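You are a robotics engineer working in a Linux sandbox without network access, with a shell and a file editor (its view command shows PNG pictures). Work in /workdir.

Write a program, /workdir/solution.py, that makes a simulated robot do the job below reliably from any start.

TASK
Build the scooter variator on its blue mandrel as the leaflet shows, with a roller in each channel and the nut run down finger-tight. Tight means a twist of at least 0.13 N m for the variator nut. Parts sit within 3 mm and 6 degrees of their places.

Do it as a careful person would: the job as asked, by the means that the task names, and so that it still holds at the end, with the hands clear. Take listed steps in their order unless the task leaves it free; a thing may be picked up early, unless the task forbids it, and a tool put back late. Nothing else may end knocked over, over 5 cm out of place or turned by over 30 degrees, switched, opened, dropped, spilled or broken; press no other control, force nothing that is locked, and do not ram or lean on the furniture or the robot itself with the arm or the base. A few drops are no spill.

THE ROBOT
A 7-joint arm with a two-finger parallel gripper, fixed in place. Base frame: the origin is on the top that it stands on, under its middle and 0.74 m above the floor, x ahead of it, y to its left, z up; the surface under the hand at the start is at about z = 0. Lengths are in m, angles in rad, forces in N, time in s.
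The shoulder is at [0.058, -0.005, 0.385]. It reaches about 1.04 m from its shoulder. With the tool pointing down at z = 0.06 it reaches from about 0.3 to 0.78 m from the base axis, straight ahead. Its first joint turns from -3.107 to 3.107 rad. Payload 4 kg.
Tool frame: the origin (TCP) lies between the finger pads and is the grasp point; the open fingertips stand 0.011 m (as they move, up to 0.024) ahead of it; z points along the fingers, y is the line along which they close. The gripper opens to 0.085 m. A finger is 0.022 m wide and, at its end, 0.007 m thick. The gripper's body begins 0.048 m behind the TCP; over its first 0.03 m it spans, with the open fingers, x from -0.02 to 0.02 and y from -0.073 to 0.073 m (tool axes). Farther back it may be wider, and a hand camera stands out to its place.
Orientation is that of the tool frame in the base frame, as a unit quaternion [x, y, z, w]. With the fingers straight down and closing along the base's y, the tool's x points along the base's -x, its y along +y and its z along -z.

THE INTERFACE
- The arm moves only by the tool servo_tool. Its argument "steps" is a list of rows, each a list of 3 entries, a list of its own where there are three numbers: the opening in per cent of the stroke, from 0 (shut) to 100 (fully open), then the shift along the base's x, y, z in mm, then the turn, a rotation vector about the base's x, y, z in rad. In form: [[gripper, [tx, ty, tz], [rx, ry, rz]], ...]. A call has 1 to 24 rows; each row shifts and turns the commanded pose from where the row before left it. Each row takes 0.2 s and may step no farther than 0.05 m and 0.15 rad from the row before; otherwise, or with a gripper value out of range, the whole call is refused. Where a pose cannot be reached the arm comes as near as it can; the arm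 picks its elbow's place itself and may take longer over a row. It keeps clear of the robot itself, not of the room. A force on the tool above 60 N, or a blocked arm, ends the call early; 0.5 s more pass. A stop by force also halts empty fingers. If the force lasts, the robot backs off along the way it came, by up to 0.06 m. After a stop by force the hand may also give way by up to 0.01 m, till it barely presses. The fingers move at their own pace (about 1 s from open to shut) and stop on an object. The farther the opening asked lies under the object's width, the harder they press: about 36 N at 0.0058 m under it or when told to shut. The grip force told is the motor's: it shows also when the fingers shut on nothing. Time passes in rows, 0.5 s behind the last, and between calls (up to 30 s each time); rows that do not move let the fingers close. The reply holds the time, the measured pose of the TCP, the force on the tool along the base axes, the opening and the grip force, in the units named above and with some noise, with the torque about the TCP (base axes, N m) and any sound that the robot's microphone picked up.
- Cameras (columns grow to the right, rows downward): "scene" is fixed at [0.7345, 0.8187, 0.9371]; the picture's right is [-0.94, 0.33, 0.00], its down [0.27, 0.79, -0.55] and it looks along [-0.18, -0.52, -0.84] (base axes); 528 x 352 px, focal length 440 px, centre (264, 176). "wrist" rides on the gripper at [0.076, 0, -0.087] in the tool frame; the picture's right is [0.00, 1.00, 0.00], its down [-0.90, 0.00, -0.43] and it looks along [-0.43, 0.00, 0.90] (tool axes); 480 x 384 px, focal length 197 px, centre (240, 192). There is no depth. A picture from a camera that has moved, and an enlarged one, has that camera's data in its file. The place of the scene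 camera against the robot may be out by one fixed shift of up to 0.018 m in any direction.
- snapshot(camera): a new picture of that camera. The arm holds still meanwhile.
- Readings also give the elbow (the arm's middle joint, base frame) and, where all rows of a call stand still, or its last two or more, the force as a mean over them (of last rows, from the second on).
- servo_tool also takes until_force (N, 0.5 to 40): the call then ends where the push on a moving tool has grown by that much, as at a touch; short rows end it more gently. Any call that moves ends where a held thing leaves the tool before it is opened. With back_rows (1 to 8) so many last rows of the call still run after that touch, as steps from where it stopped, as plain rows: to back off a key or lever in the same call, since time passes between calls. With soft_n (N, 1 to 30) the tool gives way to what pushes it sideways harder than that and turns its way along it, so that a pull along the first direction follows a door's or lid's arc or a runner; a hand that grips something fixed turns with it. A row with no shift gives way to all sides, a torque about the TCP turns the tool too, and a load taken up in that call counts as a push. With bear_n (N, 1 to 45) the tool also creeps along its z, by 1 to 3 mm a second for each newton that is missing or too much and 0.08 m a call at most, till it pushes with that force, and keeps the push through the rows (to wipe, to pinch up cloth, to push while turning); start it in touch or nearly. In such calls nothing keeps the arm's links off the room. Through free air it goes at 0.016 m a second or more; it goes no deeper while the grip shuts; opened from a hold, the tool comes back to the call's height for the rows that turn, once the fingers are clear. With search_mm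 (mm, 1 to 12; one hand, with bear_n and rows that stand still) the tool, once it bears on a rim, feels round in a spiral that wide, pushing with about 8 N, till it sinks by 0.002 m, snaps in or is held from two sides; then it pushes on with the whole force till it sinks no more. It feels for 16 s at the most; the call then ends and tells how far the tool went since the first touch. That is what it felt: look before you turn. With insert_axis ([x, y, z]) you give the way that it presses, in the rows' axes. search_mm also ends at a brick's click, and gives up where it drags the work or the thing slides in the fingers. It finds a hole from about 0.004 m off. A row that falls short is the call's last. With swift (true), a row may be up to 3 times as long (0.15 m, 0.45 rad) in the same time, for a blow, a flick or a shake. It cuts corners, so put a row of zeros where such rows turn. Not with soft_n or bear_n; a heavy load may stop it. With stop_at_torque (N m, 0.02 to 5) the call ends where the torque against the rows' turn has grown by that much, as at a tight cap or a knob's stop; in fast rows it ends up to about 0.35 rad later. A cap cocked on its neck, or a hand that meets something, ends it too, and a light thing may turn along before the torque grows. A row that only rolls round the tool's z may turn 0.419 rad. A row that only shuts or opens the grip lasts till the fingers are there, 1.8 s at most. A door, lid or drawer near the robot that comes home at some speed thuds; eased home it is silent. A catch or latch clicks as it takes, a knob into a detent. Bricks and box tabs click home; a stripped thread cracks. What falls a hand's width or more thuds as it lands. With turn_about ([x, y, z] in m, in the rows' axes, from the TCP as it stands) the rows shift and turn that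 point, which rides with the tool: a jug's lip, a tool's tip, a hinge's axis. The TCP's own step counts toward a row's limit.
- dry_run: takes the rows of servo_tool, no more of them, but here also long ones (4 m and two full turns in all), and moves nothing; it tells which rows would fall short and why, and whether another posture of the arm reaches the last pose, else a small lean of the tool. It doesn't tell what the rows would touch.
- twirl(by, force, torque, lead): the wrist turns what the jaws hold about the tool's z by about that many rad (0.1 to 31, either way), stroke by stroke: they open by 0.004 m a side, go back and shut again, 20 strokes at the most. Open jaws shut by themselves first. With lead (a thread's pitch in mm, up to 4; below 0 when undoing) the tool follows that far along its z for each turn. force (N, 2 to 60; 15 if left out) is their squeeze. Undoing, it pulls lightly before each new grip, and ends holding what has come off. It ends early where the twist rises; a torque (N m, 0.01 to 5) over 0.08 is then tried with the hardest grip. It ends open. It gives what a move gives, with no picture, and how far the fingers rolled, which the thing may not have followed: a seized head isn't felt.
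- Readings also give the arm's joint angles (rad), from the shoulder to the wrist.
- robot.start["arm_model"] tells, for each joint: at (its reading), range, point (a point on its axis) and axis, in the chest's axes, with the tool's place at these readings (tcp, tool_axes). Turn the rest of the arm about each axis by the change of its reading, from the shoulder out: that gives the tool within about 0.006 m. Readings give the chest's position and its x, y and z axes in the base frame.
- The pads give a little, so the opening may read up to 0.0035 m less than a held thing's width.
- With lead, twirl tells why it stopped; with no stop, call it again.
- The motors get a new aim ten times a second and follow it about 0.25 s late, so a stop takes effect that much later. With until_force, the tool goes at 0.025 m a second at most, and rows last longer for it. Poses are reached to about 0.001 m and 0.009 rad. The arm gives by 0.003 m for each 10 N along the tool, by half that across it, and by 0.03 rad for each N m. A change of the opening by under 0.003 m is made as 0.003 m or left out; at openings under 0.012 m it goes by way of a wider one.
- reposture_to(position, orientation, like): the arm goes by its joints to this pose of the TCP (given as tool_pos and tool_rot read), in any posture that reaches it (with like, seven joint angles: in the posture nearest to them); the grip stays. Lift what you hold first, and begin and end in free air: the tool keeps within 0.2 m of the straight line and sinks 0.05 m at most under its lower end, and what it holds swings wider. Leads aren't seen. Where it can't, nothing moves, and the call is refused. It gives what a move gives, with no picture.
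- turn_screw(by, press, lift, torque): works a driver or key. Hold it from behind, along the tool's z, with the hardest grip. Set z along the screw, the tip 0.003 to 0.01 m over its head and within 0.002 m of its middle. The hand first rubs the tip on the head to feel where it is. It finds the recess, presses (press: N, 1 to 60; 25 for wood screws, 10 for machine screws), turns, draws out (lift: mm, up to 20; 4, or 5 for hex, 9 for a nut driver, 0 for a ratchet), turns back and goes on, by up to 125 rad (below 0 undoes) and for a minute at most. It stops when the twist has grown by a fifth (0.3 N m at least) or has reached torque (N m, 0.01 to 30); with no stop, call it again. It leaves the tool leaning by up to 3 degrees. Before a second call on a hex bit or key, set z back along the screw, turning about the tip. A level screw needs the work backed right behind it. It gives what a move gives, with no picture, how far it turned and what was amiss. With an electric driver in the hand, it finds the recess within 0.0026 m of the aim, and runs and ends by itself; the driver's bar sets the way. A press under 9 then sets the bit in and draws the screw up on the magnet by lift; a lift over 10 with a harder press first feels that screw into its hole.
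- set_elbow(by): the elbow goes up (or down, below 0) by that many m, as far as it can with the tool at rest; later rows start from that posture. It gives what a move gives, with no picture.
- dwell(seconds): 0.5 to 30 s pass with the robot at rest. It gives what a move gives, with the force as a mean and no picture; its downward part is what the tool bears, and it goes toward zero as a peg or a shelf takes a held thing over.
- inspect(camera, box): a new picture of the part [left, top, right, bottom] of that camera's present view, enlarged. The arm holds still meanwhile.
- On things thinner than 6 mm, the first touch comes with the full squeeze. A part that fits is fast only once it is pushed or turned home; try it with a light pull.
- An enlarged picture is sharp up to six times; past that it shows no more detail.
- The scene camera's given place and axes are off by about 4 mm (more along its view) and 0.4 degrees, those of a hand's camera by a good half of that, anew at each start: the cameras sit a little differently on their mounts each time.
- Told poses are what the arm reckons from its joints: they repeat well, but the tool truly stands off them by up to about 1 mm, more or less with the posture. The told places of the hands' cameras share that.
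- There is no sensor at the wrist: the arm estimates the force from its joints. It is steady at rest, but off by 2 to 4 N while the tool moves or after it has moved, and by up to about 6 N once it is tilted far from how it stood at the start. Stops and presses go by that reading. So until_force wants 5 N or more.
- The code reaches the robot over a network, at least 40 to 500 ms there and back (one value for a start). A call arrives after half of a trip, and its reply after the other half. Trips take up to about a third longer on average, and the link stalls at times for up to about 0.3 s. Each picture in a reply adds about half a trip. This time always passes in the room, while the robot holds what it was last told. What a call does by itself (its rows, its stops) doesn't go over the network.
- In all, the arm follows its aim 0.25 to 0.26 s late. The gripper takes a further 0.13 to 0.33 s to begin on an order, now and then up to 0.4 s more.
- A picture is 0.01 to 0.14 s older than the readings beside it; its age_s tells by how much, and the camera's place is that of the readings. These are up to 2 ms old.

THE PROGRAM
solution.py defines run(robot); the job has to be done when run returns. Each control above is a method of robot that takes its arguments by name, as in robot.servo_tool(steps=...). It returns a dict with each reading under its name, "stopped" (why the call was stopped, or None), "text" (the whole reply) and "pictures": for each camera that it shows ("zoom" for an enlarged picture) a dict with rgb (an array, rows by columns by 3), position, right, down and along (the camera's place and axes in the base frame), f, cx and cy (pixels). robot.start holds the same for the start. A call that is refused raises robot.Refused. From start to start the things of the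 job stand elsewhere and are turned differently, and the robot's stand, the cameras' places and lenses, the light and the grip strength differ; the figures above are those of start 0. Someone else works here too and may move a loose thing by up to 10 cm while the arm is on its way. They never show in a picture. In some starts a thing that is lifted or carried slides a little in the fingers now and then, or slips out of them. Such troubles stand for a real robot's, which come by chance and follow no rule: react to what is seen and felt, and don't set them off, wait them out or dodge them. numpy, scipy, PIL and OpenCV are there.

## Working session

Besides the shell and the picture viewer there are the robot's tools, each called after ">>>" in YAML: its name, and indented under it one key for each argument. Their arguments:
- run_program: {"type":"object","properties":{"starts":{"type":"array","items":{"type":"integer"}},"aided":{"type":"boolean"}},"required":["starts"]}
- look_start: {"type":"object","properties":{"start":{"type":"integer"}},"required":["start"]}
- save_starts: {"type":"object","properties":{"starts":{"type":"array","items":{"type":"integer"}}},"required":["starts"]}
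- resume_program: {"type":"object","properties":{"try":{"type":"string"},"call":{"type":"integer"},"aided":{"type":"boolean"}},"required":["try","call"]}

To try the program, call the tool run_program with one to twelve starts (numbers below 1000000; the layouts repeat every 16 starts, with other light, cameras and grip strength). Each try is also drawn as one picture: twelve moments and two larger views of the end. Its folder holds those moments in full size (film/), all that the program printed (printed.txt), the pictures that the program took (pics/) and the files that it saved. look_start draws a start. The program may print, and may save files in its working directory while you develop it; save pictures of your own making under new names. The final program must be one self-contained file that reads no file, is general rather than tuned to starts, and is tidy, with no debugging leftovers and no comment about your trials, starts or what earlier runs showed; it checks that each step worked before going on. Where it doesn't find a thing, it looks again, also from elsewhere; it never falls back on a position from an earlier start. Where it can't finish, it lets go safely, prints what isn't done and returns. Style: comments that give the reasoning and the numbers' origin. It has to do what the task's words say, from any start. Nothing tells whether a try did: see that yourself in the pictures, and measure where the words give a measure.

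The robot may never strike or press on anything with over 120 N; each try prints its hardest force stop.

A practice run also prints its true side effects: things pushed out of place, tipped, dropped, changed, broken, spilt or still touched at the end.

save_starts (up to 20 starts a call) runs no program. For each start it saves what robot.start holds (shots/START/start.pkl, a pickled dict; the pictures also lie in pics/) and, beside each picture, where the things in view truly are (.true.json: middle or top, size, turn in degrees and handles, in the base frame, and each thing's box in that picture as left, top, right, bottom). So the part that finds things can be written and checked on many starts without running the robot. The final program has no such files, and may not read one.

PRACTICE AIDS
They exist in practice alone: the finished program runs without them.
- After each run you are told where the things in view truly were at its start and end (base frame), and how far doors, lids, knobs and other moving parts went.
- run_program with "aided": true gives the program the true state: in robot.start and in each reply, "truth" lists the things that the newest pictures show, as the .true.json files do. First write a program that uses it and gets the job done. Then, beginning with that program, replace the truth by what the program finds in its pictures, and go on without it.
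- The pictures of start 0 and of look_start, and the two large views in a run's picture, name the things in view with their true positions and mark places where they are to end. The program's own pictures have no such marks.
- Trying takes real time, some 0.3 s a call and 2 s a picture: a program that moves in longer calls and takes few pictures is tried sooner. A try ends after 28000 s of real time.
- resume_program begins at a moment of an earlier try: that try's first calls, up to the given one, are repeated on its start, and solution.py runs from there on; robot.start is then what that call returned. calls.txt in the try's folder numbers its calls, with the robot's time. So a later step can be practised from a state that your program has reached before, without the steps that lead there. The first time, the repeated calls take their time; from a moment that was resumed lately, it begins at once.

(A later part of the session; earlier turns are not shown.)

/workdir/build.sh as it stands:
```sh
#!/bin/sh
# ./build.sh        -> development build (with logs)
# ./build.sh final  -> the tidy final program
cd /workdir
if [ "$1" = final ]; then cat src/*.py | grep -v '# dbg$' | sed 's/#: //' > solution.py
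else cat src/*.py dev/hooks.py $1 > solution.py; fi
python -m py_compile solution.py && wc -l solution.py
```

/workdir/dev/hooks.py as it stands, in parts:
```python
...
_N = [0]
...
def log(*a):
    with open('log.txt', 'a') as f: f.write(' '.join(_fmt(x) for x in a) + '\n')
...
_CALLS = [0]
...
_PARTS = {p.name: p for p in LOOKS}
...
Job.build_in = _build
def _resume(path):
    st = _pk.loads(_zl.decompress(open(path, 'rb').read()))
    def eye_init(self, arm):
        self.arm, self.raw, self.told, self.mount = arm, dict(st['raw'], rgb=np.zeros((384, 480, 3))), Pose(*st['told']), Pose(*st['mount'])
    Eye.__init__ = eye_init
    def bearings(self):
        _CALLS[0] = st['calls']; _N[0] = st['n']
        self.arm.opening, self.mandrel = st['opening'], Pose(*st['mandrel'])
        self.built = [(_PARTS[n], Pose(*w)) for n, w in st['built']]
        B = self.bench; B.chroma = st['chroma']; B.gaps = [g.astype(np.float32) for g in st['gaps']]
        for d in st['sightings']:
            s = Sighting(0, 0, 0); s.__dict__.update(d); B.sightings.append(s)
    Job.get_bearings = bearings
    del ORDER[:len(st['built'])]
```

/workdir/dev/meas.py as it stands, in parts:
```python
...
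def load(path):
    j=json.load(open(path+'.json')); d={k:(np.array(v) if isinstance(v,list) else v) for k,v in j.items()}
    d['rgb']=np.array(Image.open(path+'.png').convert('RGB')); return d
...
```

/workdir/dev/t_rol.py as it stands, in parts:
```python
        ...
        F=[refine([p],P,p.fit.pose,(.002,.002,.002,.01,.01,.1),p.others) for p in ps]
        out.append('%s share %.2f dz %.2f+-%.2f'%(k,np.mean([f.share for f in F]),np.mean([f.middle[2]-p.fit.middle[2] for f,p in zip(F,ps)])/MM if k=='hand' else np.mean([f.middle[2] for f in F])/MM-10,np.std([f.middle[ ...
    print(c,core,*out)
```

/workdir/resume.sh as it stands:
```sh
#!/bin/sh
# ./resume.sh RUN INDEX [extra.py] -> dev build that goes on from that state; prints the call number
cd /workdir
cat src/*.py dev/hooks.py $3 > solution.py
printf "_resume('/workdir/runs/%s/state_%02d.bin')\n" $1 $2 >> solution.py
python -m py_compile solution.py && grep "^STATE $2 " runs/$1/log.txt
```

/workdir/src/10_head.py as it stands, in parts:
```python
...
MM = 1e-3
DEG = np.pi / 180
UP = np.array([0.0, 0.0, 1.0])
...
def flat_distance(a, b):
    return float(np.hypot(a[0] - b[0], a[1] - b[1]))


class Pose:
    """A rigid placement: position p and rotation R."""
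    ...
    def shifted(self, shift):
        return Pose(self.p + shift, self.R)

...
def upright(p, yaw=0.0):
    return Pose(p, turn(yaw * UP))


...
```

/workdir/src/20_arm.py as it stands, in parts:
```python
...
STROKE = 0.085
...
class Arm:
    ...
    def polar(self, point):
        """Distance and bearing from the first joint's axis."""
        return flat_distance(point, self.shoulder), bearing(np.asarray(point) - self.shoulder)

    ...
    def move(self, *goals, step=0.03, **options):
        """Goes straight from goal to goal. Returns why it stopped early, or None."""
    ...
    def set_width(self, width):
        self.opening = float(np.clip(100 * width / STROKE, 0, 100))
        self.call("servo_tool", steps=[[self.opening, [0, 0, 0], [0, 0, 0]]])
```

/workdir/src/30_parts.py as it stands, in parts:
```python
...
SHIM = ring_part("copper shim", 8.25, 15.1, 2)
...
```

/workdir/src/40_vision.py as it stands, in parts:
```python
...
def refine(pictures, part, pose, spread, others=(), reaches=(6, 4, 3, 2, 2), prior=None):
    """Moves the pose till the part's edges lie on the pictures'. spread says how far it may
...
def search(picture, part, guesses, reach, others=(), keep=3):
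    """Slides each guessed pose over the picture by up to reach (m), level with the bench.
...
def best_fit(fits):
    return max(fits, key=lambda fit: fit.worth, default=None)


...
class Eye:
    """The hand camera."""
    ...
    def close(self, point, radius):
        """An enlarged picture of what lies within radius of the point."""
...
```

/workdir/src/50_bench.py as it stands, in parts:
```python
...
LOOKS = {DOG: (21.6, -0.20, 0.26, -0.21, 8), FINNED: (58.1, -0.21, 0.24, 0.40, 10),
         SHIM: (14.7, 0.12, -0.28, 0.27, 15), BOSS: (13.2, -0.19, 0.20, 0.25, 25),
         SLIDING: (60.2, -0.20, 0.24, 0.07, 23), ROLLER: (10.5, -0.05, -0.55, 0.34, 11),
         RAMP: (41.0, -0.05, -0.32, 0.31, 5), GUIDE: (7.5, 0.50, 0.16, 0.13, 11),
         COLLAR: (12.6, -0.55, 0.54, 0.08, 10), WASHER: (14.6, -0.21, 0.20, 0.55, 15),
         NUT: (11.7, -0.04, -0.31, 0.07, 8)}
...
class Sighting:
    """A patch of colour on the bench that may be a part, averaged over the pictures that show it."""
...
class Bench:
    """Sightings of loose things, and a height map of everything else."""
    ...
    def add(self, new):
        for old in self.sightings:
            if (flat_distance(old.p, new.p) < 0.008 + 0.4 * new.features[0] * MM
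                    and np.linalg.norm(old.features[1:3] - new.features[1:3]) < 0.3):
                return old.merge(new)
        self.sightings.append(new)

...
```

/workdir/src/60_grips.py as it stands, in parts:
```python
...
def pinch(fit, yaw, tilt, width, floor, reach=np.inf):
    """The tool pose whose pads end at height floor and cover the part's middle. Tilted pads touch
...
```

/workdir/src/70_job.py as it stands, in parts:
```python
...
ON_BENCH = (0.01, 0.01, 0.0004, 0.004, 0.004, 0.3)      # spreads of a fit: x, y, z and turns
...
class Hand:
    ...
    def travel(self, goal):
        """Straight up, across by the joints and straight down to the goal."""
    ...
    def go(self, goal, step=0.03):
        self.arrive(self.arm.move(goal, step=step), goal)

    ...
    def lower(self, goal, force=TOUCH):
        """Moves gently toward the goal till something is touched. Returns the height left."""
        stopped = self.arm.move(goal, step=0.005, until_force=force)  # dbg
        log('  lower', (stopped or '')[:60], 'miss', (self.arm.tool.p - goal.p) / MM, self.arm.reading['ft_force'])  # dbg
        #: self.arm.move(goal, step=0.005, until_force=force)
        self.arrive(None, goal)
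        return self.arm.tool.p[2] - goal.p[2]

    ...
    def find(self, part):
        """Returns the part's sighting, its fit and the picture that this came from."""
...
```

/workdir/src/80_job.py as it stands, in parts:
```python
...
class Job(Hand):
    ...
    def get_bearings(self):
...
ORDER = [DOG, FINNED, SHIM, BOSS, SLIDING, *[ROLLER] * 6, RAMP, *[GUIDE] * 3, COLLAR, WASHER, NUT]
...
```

View /workdir/pics/a.png

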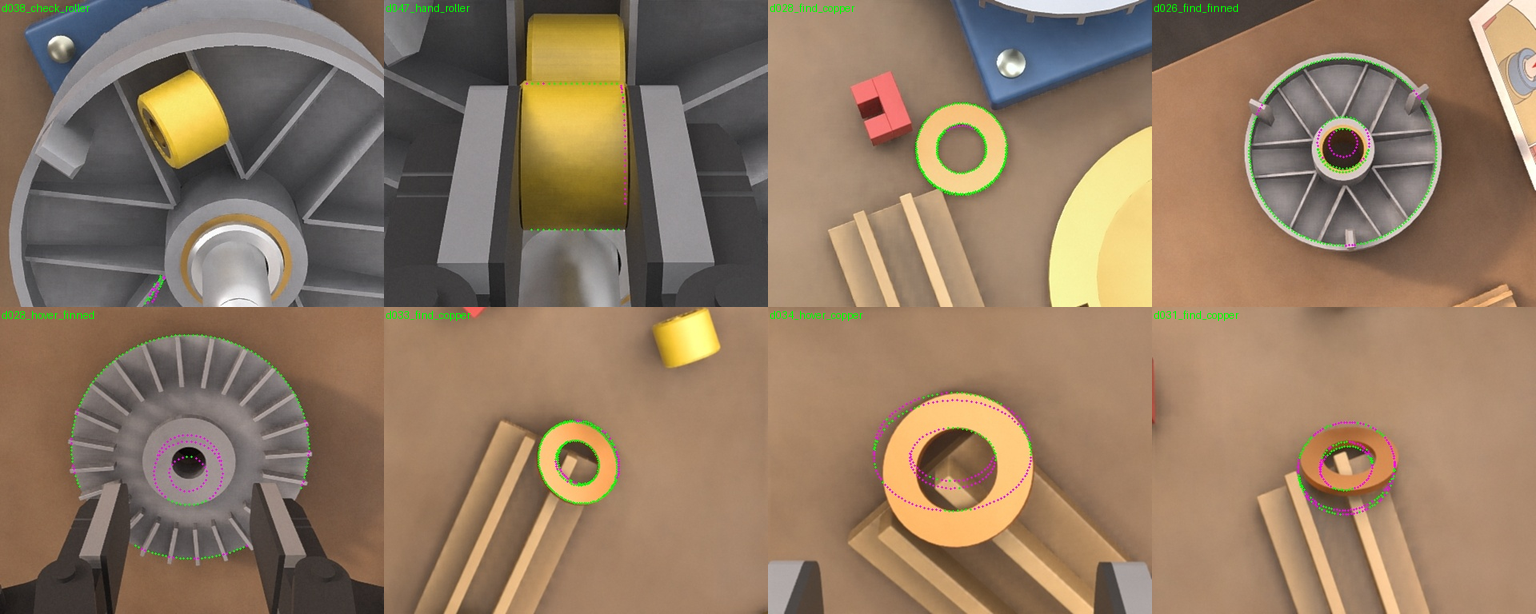

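```bash
cd /workdir && for s in 103 104 106 111 108 98; do echo "--- $s"; grep "INJECT\|SETBACK\|^==.* [1-6] t" runs/021_start$s/log.txt | cut -c1-90 | head -24 | tr '\n' ';'; echo; done; grep -v "  go t\|  hue" runs/021_start103/log.txt | awk '/== slide guide 1/{n++} n>=1' | grep -v "find_slide 0.[0-5]" | head -24 | cut -c1-130;  grep -v "  go t\|  hue" runs/021_start111/log.txt | awk '/== roller 1/{n++} n>=1' | head -8 | cut -c1-130
```

```text
--- 103
SETBACK it slipped out at [296.4 576.4 230.7];== starter dog 1 t 232;INJECT drop at [169.0 590.7 221.4];SETBACK it slipped out at [169.3 590.9 229.1];== finned drive face 1 t 353;INJECT drop at [104.8 418.5 83.1];SETBACK it slipped out at [105.1 418.5 86.6];== copper shim 1 t 456;INJECT drop at [91.0 541.2 81.1];SETBACK it slipped out at [91.0 541.5 93.8];== ramp plate 1 t 1378;INJECT drop at [247.6 514.3 228.8];SETBACK it slipped out at [220.1 541.2 229.9];== slide guide 1 t 1603;SETBACK the arm was blocked (arm near the robot's body); the commanded pose is now the mea;== slide guide 2 t 1650;SETBACK it isn't where it was at [282.9 799.0 74.4];== slide guide 1 t 1990;SETBACK it isn't where it was at [280.5 799.9 74.1];== slide guide 2 t 2048;SETBACK it isn't where it was at [279.3 797.9 68.9];== slide guide 3 t 2107;SETBACK the fingers didn't close on it at [285.7 799.5 28.6];== slide guide 4 t 2168;
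--- 104
INJECT drop at [148.2 568.2 106.1];SETBACK it slipped out at [147.6 567.4 106.2];== finned drive face 1 t 200;INJECT drop at [191.0 441.7 230.9];SETBACK it slipped out at [245.0 500.2 230.0];== copper shim 1 t 310;
--- 106
INJECT drop at [526.9 281.9 223.8];SETBACK it slipped out at [527.8 282.8 230.5];== starter dog 1 t 135;INJECT drop at [714.7 228.7 109.8];SETBACK it slipped out at [650.5 211.8 110.0];== sliding face 1 t 380;SETBACK there is no room for the fingers at [426.2 117.6 228.9];== roller 1 t 879;SETBACK there is no room for the fingers at [425.6 116.9 229.2];== roller 2 t 994;SETBACK there is no room for the fingers at [430.5 111.3 228.9];== roller 3 t 1117;
--- 111
INJECT drop at [541.1 222.0 230.7];SETBACK it slipped out at [491.5 144.7 230.1];== starter dog 1 t 207;INJECT drop at [547.8 403.2 102.9];SETBACK it slipped out at [547.8 403.3 106.2];== finned drive face 1 t 379;INJECT drop at [435.1 180.3 230.3];SETBACK it slipped out at [491.7 144.7 230.1];== copper shim 1 t 517;SETBACK the fingers didn't close on it at [404.5 213.5 27.0];== copper shim 2 t 584;INJECT drop at [339.1 97.6 146.1];SETBACK it slipped out at [338.7 96.9 230.1];== roller 1 t 838;SETBACK the fingers didn't close on it at [304.3 46.6 30.5];== roller 2 t 874;
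--- 108
SETBACK it isn't where it was at [117.6 708.0 82.3];== drive boss 1 t 302;INJECT drop at [39.3 709.3 89.5];SETBACK it slipped out at [39.6 708.9 98.9];== drive boss 2 t 339;INJECT drop at [377.8 711.7 109.0];SETBACK it slipped out at [354.4 664.7 109.6];== sliding face 1 t 443;INJECT drop at [308.9 276.0 80.4];SETBACK it slipped out at [309.3 277.1 87.5];== spacer collar 1 t 1355;
--- 98
INJECT drop at [206.1 626.7 107.6];SETBACK it slipped out at [205.8 627.0 106.7];== finned drive face 1 t 208;INJECT drop at [235.2 479.8 173.1];SETBACK it slipped out at [235.2 479.4 229.9];== copper shim 1 t 315;SETBACK there is no room for the fingers at [197.4 376.8 209.7];== copper shim 2 t 324;SETBACK there is no room for the fingers at [231.0 487.6 220.6];== copper shim 3 t 335;SETBACK there is no room for the fingers at [243.7 479.3 236.3];== copper shim 4 t 350;SETBACK there is no room for the fingers at [136.6 436.0 225.1];== copper shim 5 t 359;SETBACK there is no room for the fingers at [239.1 491.0 236.1];== copper shim 6 t 371;SETBACK there is no room for the fingers at [282.1 383.0 224.9];
== slide guide 1 t 1603
  d102_find_slide 0.935 at [30.3 440.0 7.6] 0.33 []
  grip cost 0.601 yaw/tilt -0.054 0 open 0.03 turn None r 0.441
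SETBACK the arm was blocked (arm near the robot's body); the commanded pose is now the measured one at [50.7 382.0 255.8]
== slide guide 2 t 1650
  d103_find_slide 0.942 at [30.3 440.1 7.6] 0.334 []
  grip cost 1.05 yaw/tilt -0.2 -20 open 0.03 turn None r 0.443
  d104_hover_slide 0.94 at [30.5 439.2 7.8] [0.23 -0.90 0.17]
  lower  miss [0.28 -0.56 -0.34] [-0.9, 0.1, 0.3]
  closed 18 for 18 33.7
  d105_hand_slide 0.891 at [219.4 458.2 129.3] [0.08 -0.26 0.17] [0.41 1.2 -0.02] 
  d106_turn_ramp 0.928 at [244.6 500.1 107.0] 0.017 [-0.20 -0.23 98.1]
  d107_turn_sliding 0.752 at [244.4 500.2 88.7] -0.101 [-0.38 -0.08 67.3]
  lower  miss [-0.05 -0.21 0.72] [-1.6, 0.9, -0.4]
  lower  miss [0.48 0.42 0.53] [-0.1, -0.8, 1.9]
  reached -1.47 over seat; left -1.47
  drift -0.00965
  d108_turn_ramp 0.738 at [245.5 500.6 107.2] -4.31 [0.68 0.26 98.3]
  d109_turn_sliding 0.867 at [245.3 500.2 88.5] 0.0167 [0.44 -0.06 67.1]
  d110_check_slide 0.887 at [222.1 459.7 103.4] [0.79 0.77 0.79]
  off [0.50 0.24 1.0] -120
STATE 13 call 851
== slide guide 0 t 1740
  d111_find_slide 0.908 at [436.2 442.8 7.7] 0.408 []
== roller 1 t 838
  d054_find_roller 0.801 at [301.7 49.7 10.2] 0.419 [('nut', 0.43)]
  grip cost 0.152 yaw/tilt -61.3 -10 open 0.027 turn None r 0.249
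  d055_hover_roller 0.907 at [302.4 49.5 11.6] [0.74 -0.21 1.4]
  lower  miss [-0.29 -0.16 -0.39] [-2.0, -1.2, 1.4]
  closed 0 for 15 26.1
SETBACK the fingers didn't close on it at [304.3 46.6 30.5]
== roller 2 t 874
```

```bash
cd /workdir && grep "find_roller\|hover_roller\|closed\|INJECT" runs/021_start111/log.txt | cut -c1-75 | sed -n 14,44p | grep -v "find_roller 0.[0-5]" ; echo; grep "find_roller\|hover_roller" runs/020_start12/log.txt | cut -c1-75 | sed -n 8,20p; for s in 101 100; do grep -B3 -A4 "SETBACK \(the fingers didn't\|it isn't\)" runs/021_start$s/log.txt | grep -v "go t" | head -9 | cut -c1-110; done
```

```text
  closed 23.9 for 24 31.5
  closed 34.9 for 36.2 31.3
  d052_find_roller 0.856 at [393.7 106.0 10.2] 0.452 [('nut', 0.38)]
  d053_hover_roller 0.908 at [393.3 106.3 11.4] [-0.44 0.32 1.2]
  closed 14.7 for 15 32.4
INJECT drop at [339.1 97.6 146.1]
  d054_find_roller 0.801 at [301.7 49.7 10.2] 0.419 [('nut', 0.43)]
  d055_hover_roller 0.907 at [302.4 49.5 11.6] [0.74 -0.21 1.4]
  closed 0 for 15 26.1
  d056_find_roller 0.749 at [225.4 21.7 10.4] 0.314 []
  d057_hover_roller 0.917 at [226.1 22.5 11.6] [0.67 0.84 1.2]
  closed 14.7 for 15 31.7
  d062_find_roller 0.788 at [404.6 403.0 10.4] 0.383 []
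  d063_hover_roller 0.949 at [405.0 403.3 11.6] [0.40 0.34 1.1]
  closed 14.7 for 15 31.6
  d068_find_roller 0.742 at [403.4 39.3 10.2] 0.347 []
  d069_hover_roller 0.921 at [403.8 39.6 11.6] [0.37 0.27 1.3]
  closed 14.7 for 15 32.2
  d074_find_roller 0.727 at [522.0 -25.0 7.8] 0.302 [('copper shim', 0.43),
  d075_hover_roller 0.771 at [521.8 -24.3 8.4] [-0.21 0.63 0.59]
  closed 19.9 for 20 31.8
  d076_find_roller 0.864 at [468.0 -38.2 10.4] 0.459 [('nut', 0.45)]
  d077_hover_roller 0.946 at [468.2 -38.4 11.6] [0.18 -0.22 1.2]
  closed 14.7 for 15 32
  d082_find_roller 0.778 at [621.9 0.04 10.1] 0.384 []
  d083_hover_roller 0.938 at [622.0 0.11 11.3] [0.12 0.08 1.2]
  closed 14.7 for 15 32.2
  d088_find_roller 0.606 at [193.0 122.4 7.4] 0.199 [('copper shim', 0.5), 
  d089_find_roller 0.669 at [192.3 122.6 7.4] 0.252 [('copper shim', 0.6), 
  d090_find_roller 0.645 at [192.7 122.8 7.5] 0.265 [('copper shim', 0.51),
  d091_find_roller 0.601 at [192.5 122.1 7.4] 0.195 [('copper shim', 0.5), 

  d047_hover_roller 0.983 at [358.4 600.2 11.6] [0.64 0.54 1.4]
  d052_find_roller 0.8 at [246.1 222.7 10.2] 0.415 [('nut', 0.43)]
  d053_hover_roller 0.807 at [251.7 223.3 11.5] [5.6 0.53 1.3]
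  d054_find_roller 0.816 at [176.0 601.4 10.3] 0.464 [('nut', 0.39)]
  d055_hover_roller 0.969 at [174.9 601.1 11.2] [-1.2 -0.25 0.88]
  d060_find_roller 0.799 at [197.4 558.1 10.2] 0.427 [('nut', 0.38)]
  d061_hover_roller 0.974 at [196.8 558.0 10.8] [-0.65 -0.10 0.56]
  d066_find_roller 0.829 at [309.2 208.1 10.2] 0.426 [('nut', 0.39)]
  d067_hover_roller 0.886 at [307.3 208.7 11.7] [-1.9 0.62 1.5]
  lower  miss [0.04 -0.14 -0.48] [1.2, -1.1, 2.1]
  closed 0 for 30.2 33.4
SETBACK the fingers didn't close on it at [647.2 520.6 46.3]
== finned drive face 1 t 257
--
  d034_hover_copper 0.305 at [483.1 217.0 10.7] [2.9 2.2 5.0]
SETBACK it isn't where it was at [475.5 215.8 70.4]
== copper shim 2 t 550
--
  d067_hover_roller 0.0109 at [102.9 500.1 10.3] [6.2 2.8 0.01]
SETBACK it isn't where it was at [96.6 497.4 75.8]
== roller 1 t 915
--
  lower  miss [-0.11 0.32 0.35] [0.0, 0.6, 1.2]
  closed 0 for 28.2 19.9
SETBACK the fingers didn't close on it at [260.0 472.4 26.1]
== washer 2 t 1595
--
```

```bash
cd /workdir && grep -h "SLID" runs/01[89]_*/log.txt runs/020_*/log.txt | awk '{print $1}' | sed 's/d[0-9]*_hand_//' | sort | uniq -c | tr '\n' ';'; echo; grep "SLID" runs/01[9]_*/log.txt runs/020_*/log.txt | sed 's/runs.//; s/.log.txt: *d[0-9]*_hand//' | awk '{printf "%s %s %s %s %s; ", $1,$2,$7,$8,$9}' | cut -c1-2500
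```

```text
      1 copper;      1 nut;      2 ramp;      3 roller;     10 slide;      1 sliding;      2 spacer;
019_start0_nut 0.892 [0.86 -0.20 -1.4]; 019_start15_slide 0.855 [-0.21 0.26 -0.95]; 019_start2_ramp 0.787 [0.60 -0.76 3.7]; 019_start2_slide 0.813 [-0.25 -0.82 3.4]; 019_start3_copper 0.971 [0.37 0.45 -1.9]; 019_start3_slide 0.599 [1.4 0.11 3.6]; 019_start3_slide 0.626 [0.67 -0.04 -4.0]; 019_start3_slide 0.567 [0.50 0.07 3.2]; 019_start3_slide 0.59 [0.03 -0.05 -4.1]; 019_start3_slide 0.617 [0.72 -0.02 1.3]; 019_start3_slide 0.632 [0.92 0.34 -3.2]; 019_start3_slide 0.678 [1.6 0.06 2.9]; 019_start5_slide 0.834 [0.84 -0.17 -1.3]; 020_start12_sliding 0.976 [3.4 -0.00 -1.6]; 020_start14_roller 0.999 [-0.06 -0.40 2.3]; 020_start14_ramp 0.914 [0.53 -0.43 3.3]; 020_start27_spacer 0.942 [0.69 0.08 -1.2]; 020_start3_spacer 0.918 [0.63 0.40 -1.6]; 020_start9_roller 0.962 [0.03 0.04 2.5]; 020_start9_roller 0.934 [-0.03 0.19 0.46]; 
```

```bash
cd /workdir && python - <<'EOF'
s=open('dev/hooks.py').read()
i=s.index('def _resume(path):')
s=s[:i]+'''def _resume(start):
    """Goes on from the case in /workdir/cases.json whose time matches."""
    import json
    cases = json.load(open('/workdir/cases.json'))
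    case = min(cases, key=lambda c: abs(c['time'] - start['time']))
    st = _pk.loads(_zl.decompress(open(case['state'], 'rb').read()))
    first = _pk.load(open('/workdir/shots/%d/start.pkl' % (case['start'] % 16), 'rb'))
    for key in ('arm_model', 'chest position'): start.setdefault(key, first[key])
    log('RESUME', case)
    def eye_init(self, arm):
        self.arm, self.raw, self.told, self.mount = arm, dict(st['raw'], rgb=np.zeros((384, 480, 3))), Pose(*st['told']), Pose(*st['mount'])
    Eye.__init__ = eye_init
    def bearings(self):
        _CALLS[0] = case['call']; _N[0] = 500
        self.arm.opening, self.mandrel = min(100.0, 100 * self.arm.width / STROKE), Pose(*st['mandrel'])
        self.built = [(_PARTS[n], Pose(*w)) for n, w in st['built']]
        B = self.bench; B.chroma = st['chroma']; B.gaps = [g.astype(np.float32) for g in st['gaps']]
        B.heights = Bench.LEVELS[np.minimum((B.gaps[0] <= 0).sum(0), len(Bench.LEVELS) - 1)]
        for d in st['sightings']:
            s = Sighting(0, 0, 0); s.__dict__.update(d); B.sightings.append(s)
        self.resumed = case
    Job.get_bearings = bearings
    Job.make_room = lambda self: None
    del ORDER[:len(st['built'])]
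    if case.get('parts'):
        del ORDER[case['parts']:]
        Job.run_nut_down = lambda self: None
    if case.get('left_at'):
        fetch0 = Job.fetch
        def fetch(self, part):
            if 'left_at' in case:
                self.left_at = np.array(case.pop('left_at')) * [1, 1, 0]
                if flat_distance(self.left_at, self.mandrel.p) > 0.07:
                    self.bench.add(Sighting(self.left_at, np.array(LOOKS[part][:4]), 1e-3))
            return fetch0(self, part)
        Job.fetch = fetch
_run0 = run
def run(robot):
    if robot.start['time'] > 1: _resume(robot.start)
    return _run0(robot)
'''
open('dev/hooks.py','w').write(s)
open('dev/case.py','w').write('''"python case.py RUN 'log pattern' [parts] -> adds a resume case at the moment of that '== part n t T' line"
import sys,re,json,os
run,pat=sys.argv[1:3]; d='/workdir/runs/'+run
L=open(d+'/log.txt').read().split('\\n'); i=next(k for k,l in enumerate(L) if re.search(pat,l))
T=float(L[i].split()[-1]); idx=int([l for l in L[:i+1] if l.startswith('STATE')][-1].split()[1])
calls=[(int(l.split()[0]),float(l.split()[1])) for l in open(d+'/calls.txt') if l[0].isdigit()]
n,t=[c for c in calls if c[1]<=T+0.51][-1]
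slip=[l for l in L[:i] if l.startswith('SETBACK it slipped') or l.startswith('STATE')][-1]
case=dict(run=run,start=int(run.split('start')[1]),call=n,time=t,state='%s/state_%02d.bin'%(d,idx),parts=int(sys.argv[3]) if len(sys.argv)>3 else 0)
if slip.startswith('SET'): case['left_at']=[float(x)/1000 for x in slip.split('[')[1][:-1].split()]
C=json.load(open('/workdir/cases.json')) if os.path.exists('/workdir/cases.json') else []
json.dump([c for c in C if abs(c['time']-t)>0.05]+[case],open('/workdir/cases.json','w')); print(run,'call',n,'t',t)
''')
EOF
rm resume.sh; cd dev; python case.py 021_start102 '^== copper shim 1' 1; python case.py 021_start100 '^== washer 1' 1;  python case.py 021_start101 '^== copper shim 1' 1; python case.py 021_start98 '^== copper shim 1' 1; python case.py 021_start96 '^== roller 1' 1
cat > e7.py <<'EOF'

def run(robot):
    _resume(robot.start)
    J = Job(robot); J.get_bearings(); J.left_at = np.array([0.39, 0.11, 0]); part = SHIM
    J.bench.add(Sighting(J.left_at, np.array(LOOKS[part][:4]), 1e-3))
    _, fit, pic = J.find(part)
    for tilt, press, play in [(0, 2, 6), (0, 4, 6), (0, 7, 6), (0, 4, 12), (25, 1, 6), (25, 3, 6), (-25, 1, 6), (-25, 3, 6), (-25, 0, 12), (40, 1, 6), (10, 3, 6)]:
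        yaw = J.arm.polar(fit.middle)[1] + 0.5
        tool = pinch(fit, yaw, tilt * DEG, 0.0302, 0.0)
        J.arm.set_width(0.0302 + play * MM)
        J.travel(tool.shifted(0.045 * UP))
        pic = J.eye.close(fit.middle, 0.04)
        fit = best_fit([refine([pic], part, g, ON_BENCH) for g in search(pic, part, [upright(fit.pose.p * [1, 1, 0])], 0.025)])
        tool = pinch(fit, yaw, tilt * DEG, 0.0302, 0.0)
        J.go(tool.shifted(0.012 * UP))
        J.arm.move(tool.shifted(-press * MM * UP), step=0.005)
        z0, f0 = J.arm.tool.p[2] - tool.p[2], J.arm.reading['ft_force'][2]
        J.arm.set_width(0.0)
        z1, f1, w1 = J.arm.tool.p[2] - tool.p[2], J.arm.reading['ft_force'][2], J.arm.width
        J.arm.move(tool.shifted(0.03 * UP), step=0.012)
        print('tilt', tilt, 'press', press, 'play', play, 'share %.2f' % fit.share, 'z %.1f f %.1f -> z %.1f f %.1f w %.1f lifted %.1f' % (z0 / MM, f0, z1 / MM, f1, w1 / MM, J.arm.width / MM))
        if J.arm.width > 0.02:
            J.arm.move(tool.shifted(0.001 * UP), step=0.008); J.arm.set_width(0.036)
        J.arm.move(tool.shifted(0.045 * UP))
EOF
cd ..; ./build.sh dev/e7.py
```

```text
021_start102 call 220 t 335.6
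021_start100 call 766 t 1557.8
021_start101 call 241 t 417.9
021_start98 call 225 t 315.1
021_start96 call 317 t 557.5
2147 solution.py
```

```bash
cd /workdir && ls && wc -l src/*.py && cat build.sh && cat cases.json | head -30 && cat dev/e7.py
```

```text
__pycache__
build.sh
cases.json
dev
mont.py
pics
runs
shots
solution.py
src
start0
   112 src/10_head.py
   194 src/20_arm.py
   204 src/30_parts.py
   302 src/40_vision.py
   240 src/50_bench.py
   128 src/60_grips.py
   457 src/70_job.py
   394 src/80_job.py
  2031 total
#!/bin/sh
# ./build.sh        -> development build (with logs)
# ./build.sh final  -> the tidy final program
cd /workdir
if [ "$1" = final ]; then cat src/*.py | grep -v '# dbg$' | sed 's/#: //' > solution.py
else cat src/*.py dev/hooks.py $1 > solution.py; fi
python -m py_compile solution.py && wc -l solution.py
[{"run": "021_start102", "start": 102, "call": 220, "time": 335.6, "state": "/workdir/runs/021_start102/state_02.bin", "parts": 1, "left_at": [0.492, 0.1445, 0.23]}, {"run": "021_start100", "start": 100, "call": 766, "time": 1557.8, "state": "/workdir/runs/021_start100/state_16.bin", "parts": 1, "left_at": [0.2289, 0.4785, 0.2308]}, {"run": "021_start101", "start": 101, "call": 241, "time": 417.9, "state": "/workdir/runs/021_start101/state_02.bin", "parts": 1, "left_at": [0.6351, 0.21580000000000002, 0.2294]}, {"run": "021_start98", "start": 98, "call": 225, "time": 315.1, "state": "/workdir/runs/021_start98/state_02.bin", "parts": 1, "left_at": [0.2352, 0.4794, 0.2299]}, {"run": "021_start96", "start": 96, "call": 317, "time": 557.5, "state": "/workdir/runs/021_start96/state_05.bin", "parts": 1, "left_at": [0.6544, 0.2356, 0.2299]}]
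def run(robot):
    _resume(robot.start)
    J = Job(robot); J.get_bearings(); J.left_at = np.array([0.39, 0.11, 0]); part = SHIM
    J.bench.add(Sighting(J.left_at, np.array(LOOKS[part][:4]), 1e-3))
    _, fit, pic = J.find(part)
    for tilt, press, play in [(0, 2, 6), (0, 4, 6), (0, 7, 6), (0, 4, 12), (25, 1, 6), (25, 3, 6), (-25, 1, 6), (-25, 3, 6), (-25, 0, 12), (40, 1, 6), (10, 3, 6)]:
        yaw = J.arm.polar(fit.middle)[1] + 0.5
        tool = pinch(fit, yaw, tilt * DEG, 0.0302, 0.0)
        J.arm.set_width(0.0302 + play * MM)
        J.travel(tool.shifted(0.045 * UP))
        pic = J.eye.close(fit.middle, 0.04)
        fit = best_fit([refine([pic], part, g, ON_BENCH) for g in search(pic, part, [upright(fit.pose.p * [1, 1, 0])], 0.025)])
        tool = pinch(fit, yaw, tilt * DEG, 0.0302, 0.0)
        J.go(tool.shifted(0.012 * UP))
        J.arm.move(tool.shifted(-press * MM * UP), step=0.005)
        z0, f0 = J.arm.tool.p[2] - tool.p[2], J.arm.reading['ft_force'][2]
        J.arm.set_width(0.0)
        z1, f1, w1 = J.arm.tool.p[2] - tool.p[2], J.arm.reading['ft_force'][2], J.arm.width
        J.arm.move(tool.shifted(0.03 * UP), step=0.012)
        print('tilt', tilt, 'press', press, 'play', play, 'share %.2f' % fit.share, 'z %.1f f %.1f -> z %.1f f %.1f w %.1f lifted %.1f' % (z0 / MM, f0, z1 / MM, f1, w1 / MM, J.arm.width / MM))
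        if J.arm.width > 0.02:
            J.arm.move(tool.shifted(0.001 * UP), step=0.008); J.arm.set_width(0.036)
        J.arm.move(tool.shifted(0.045 * UP))
```

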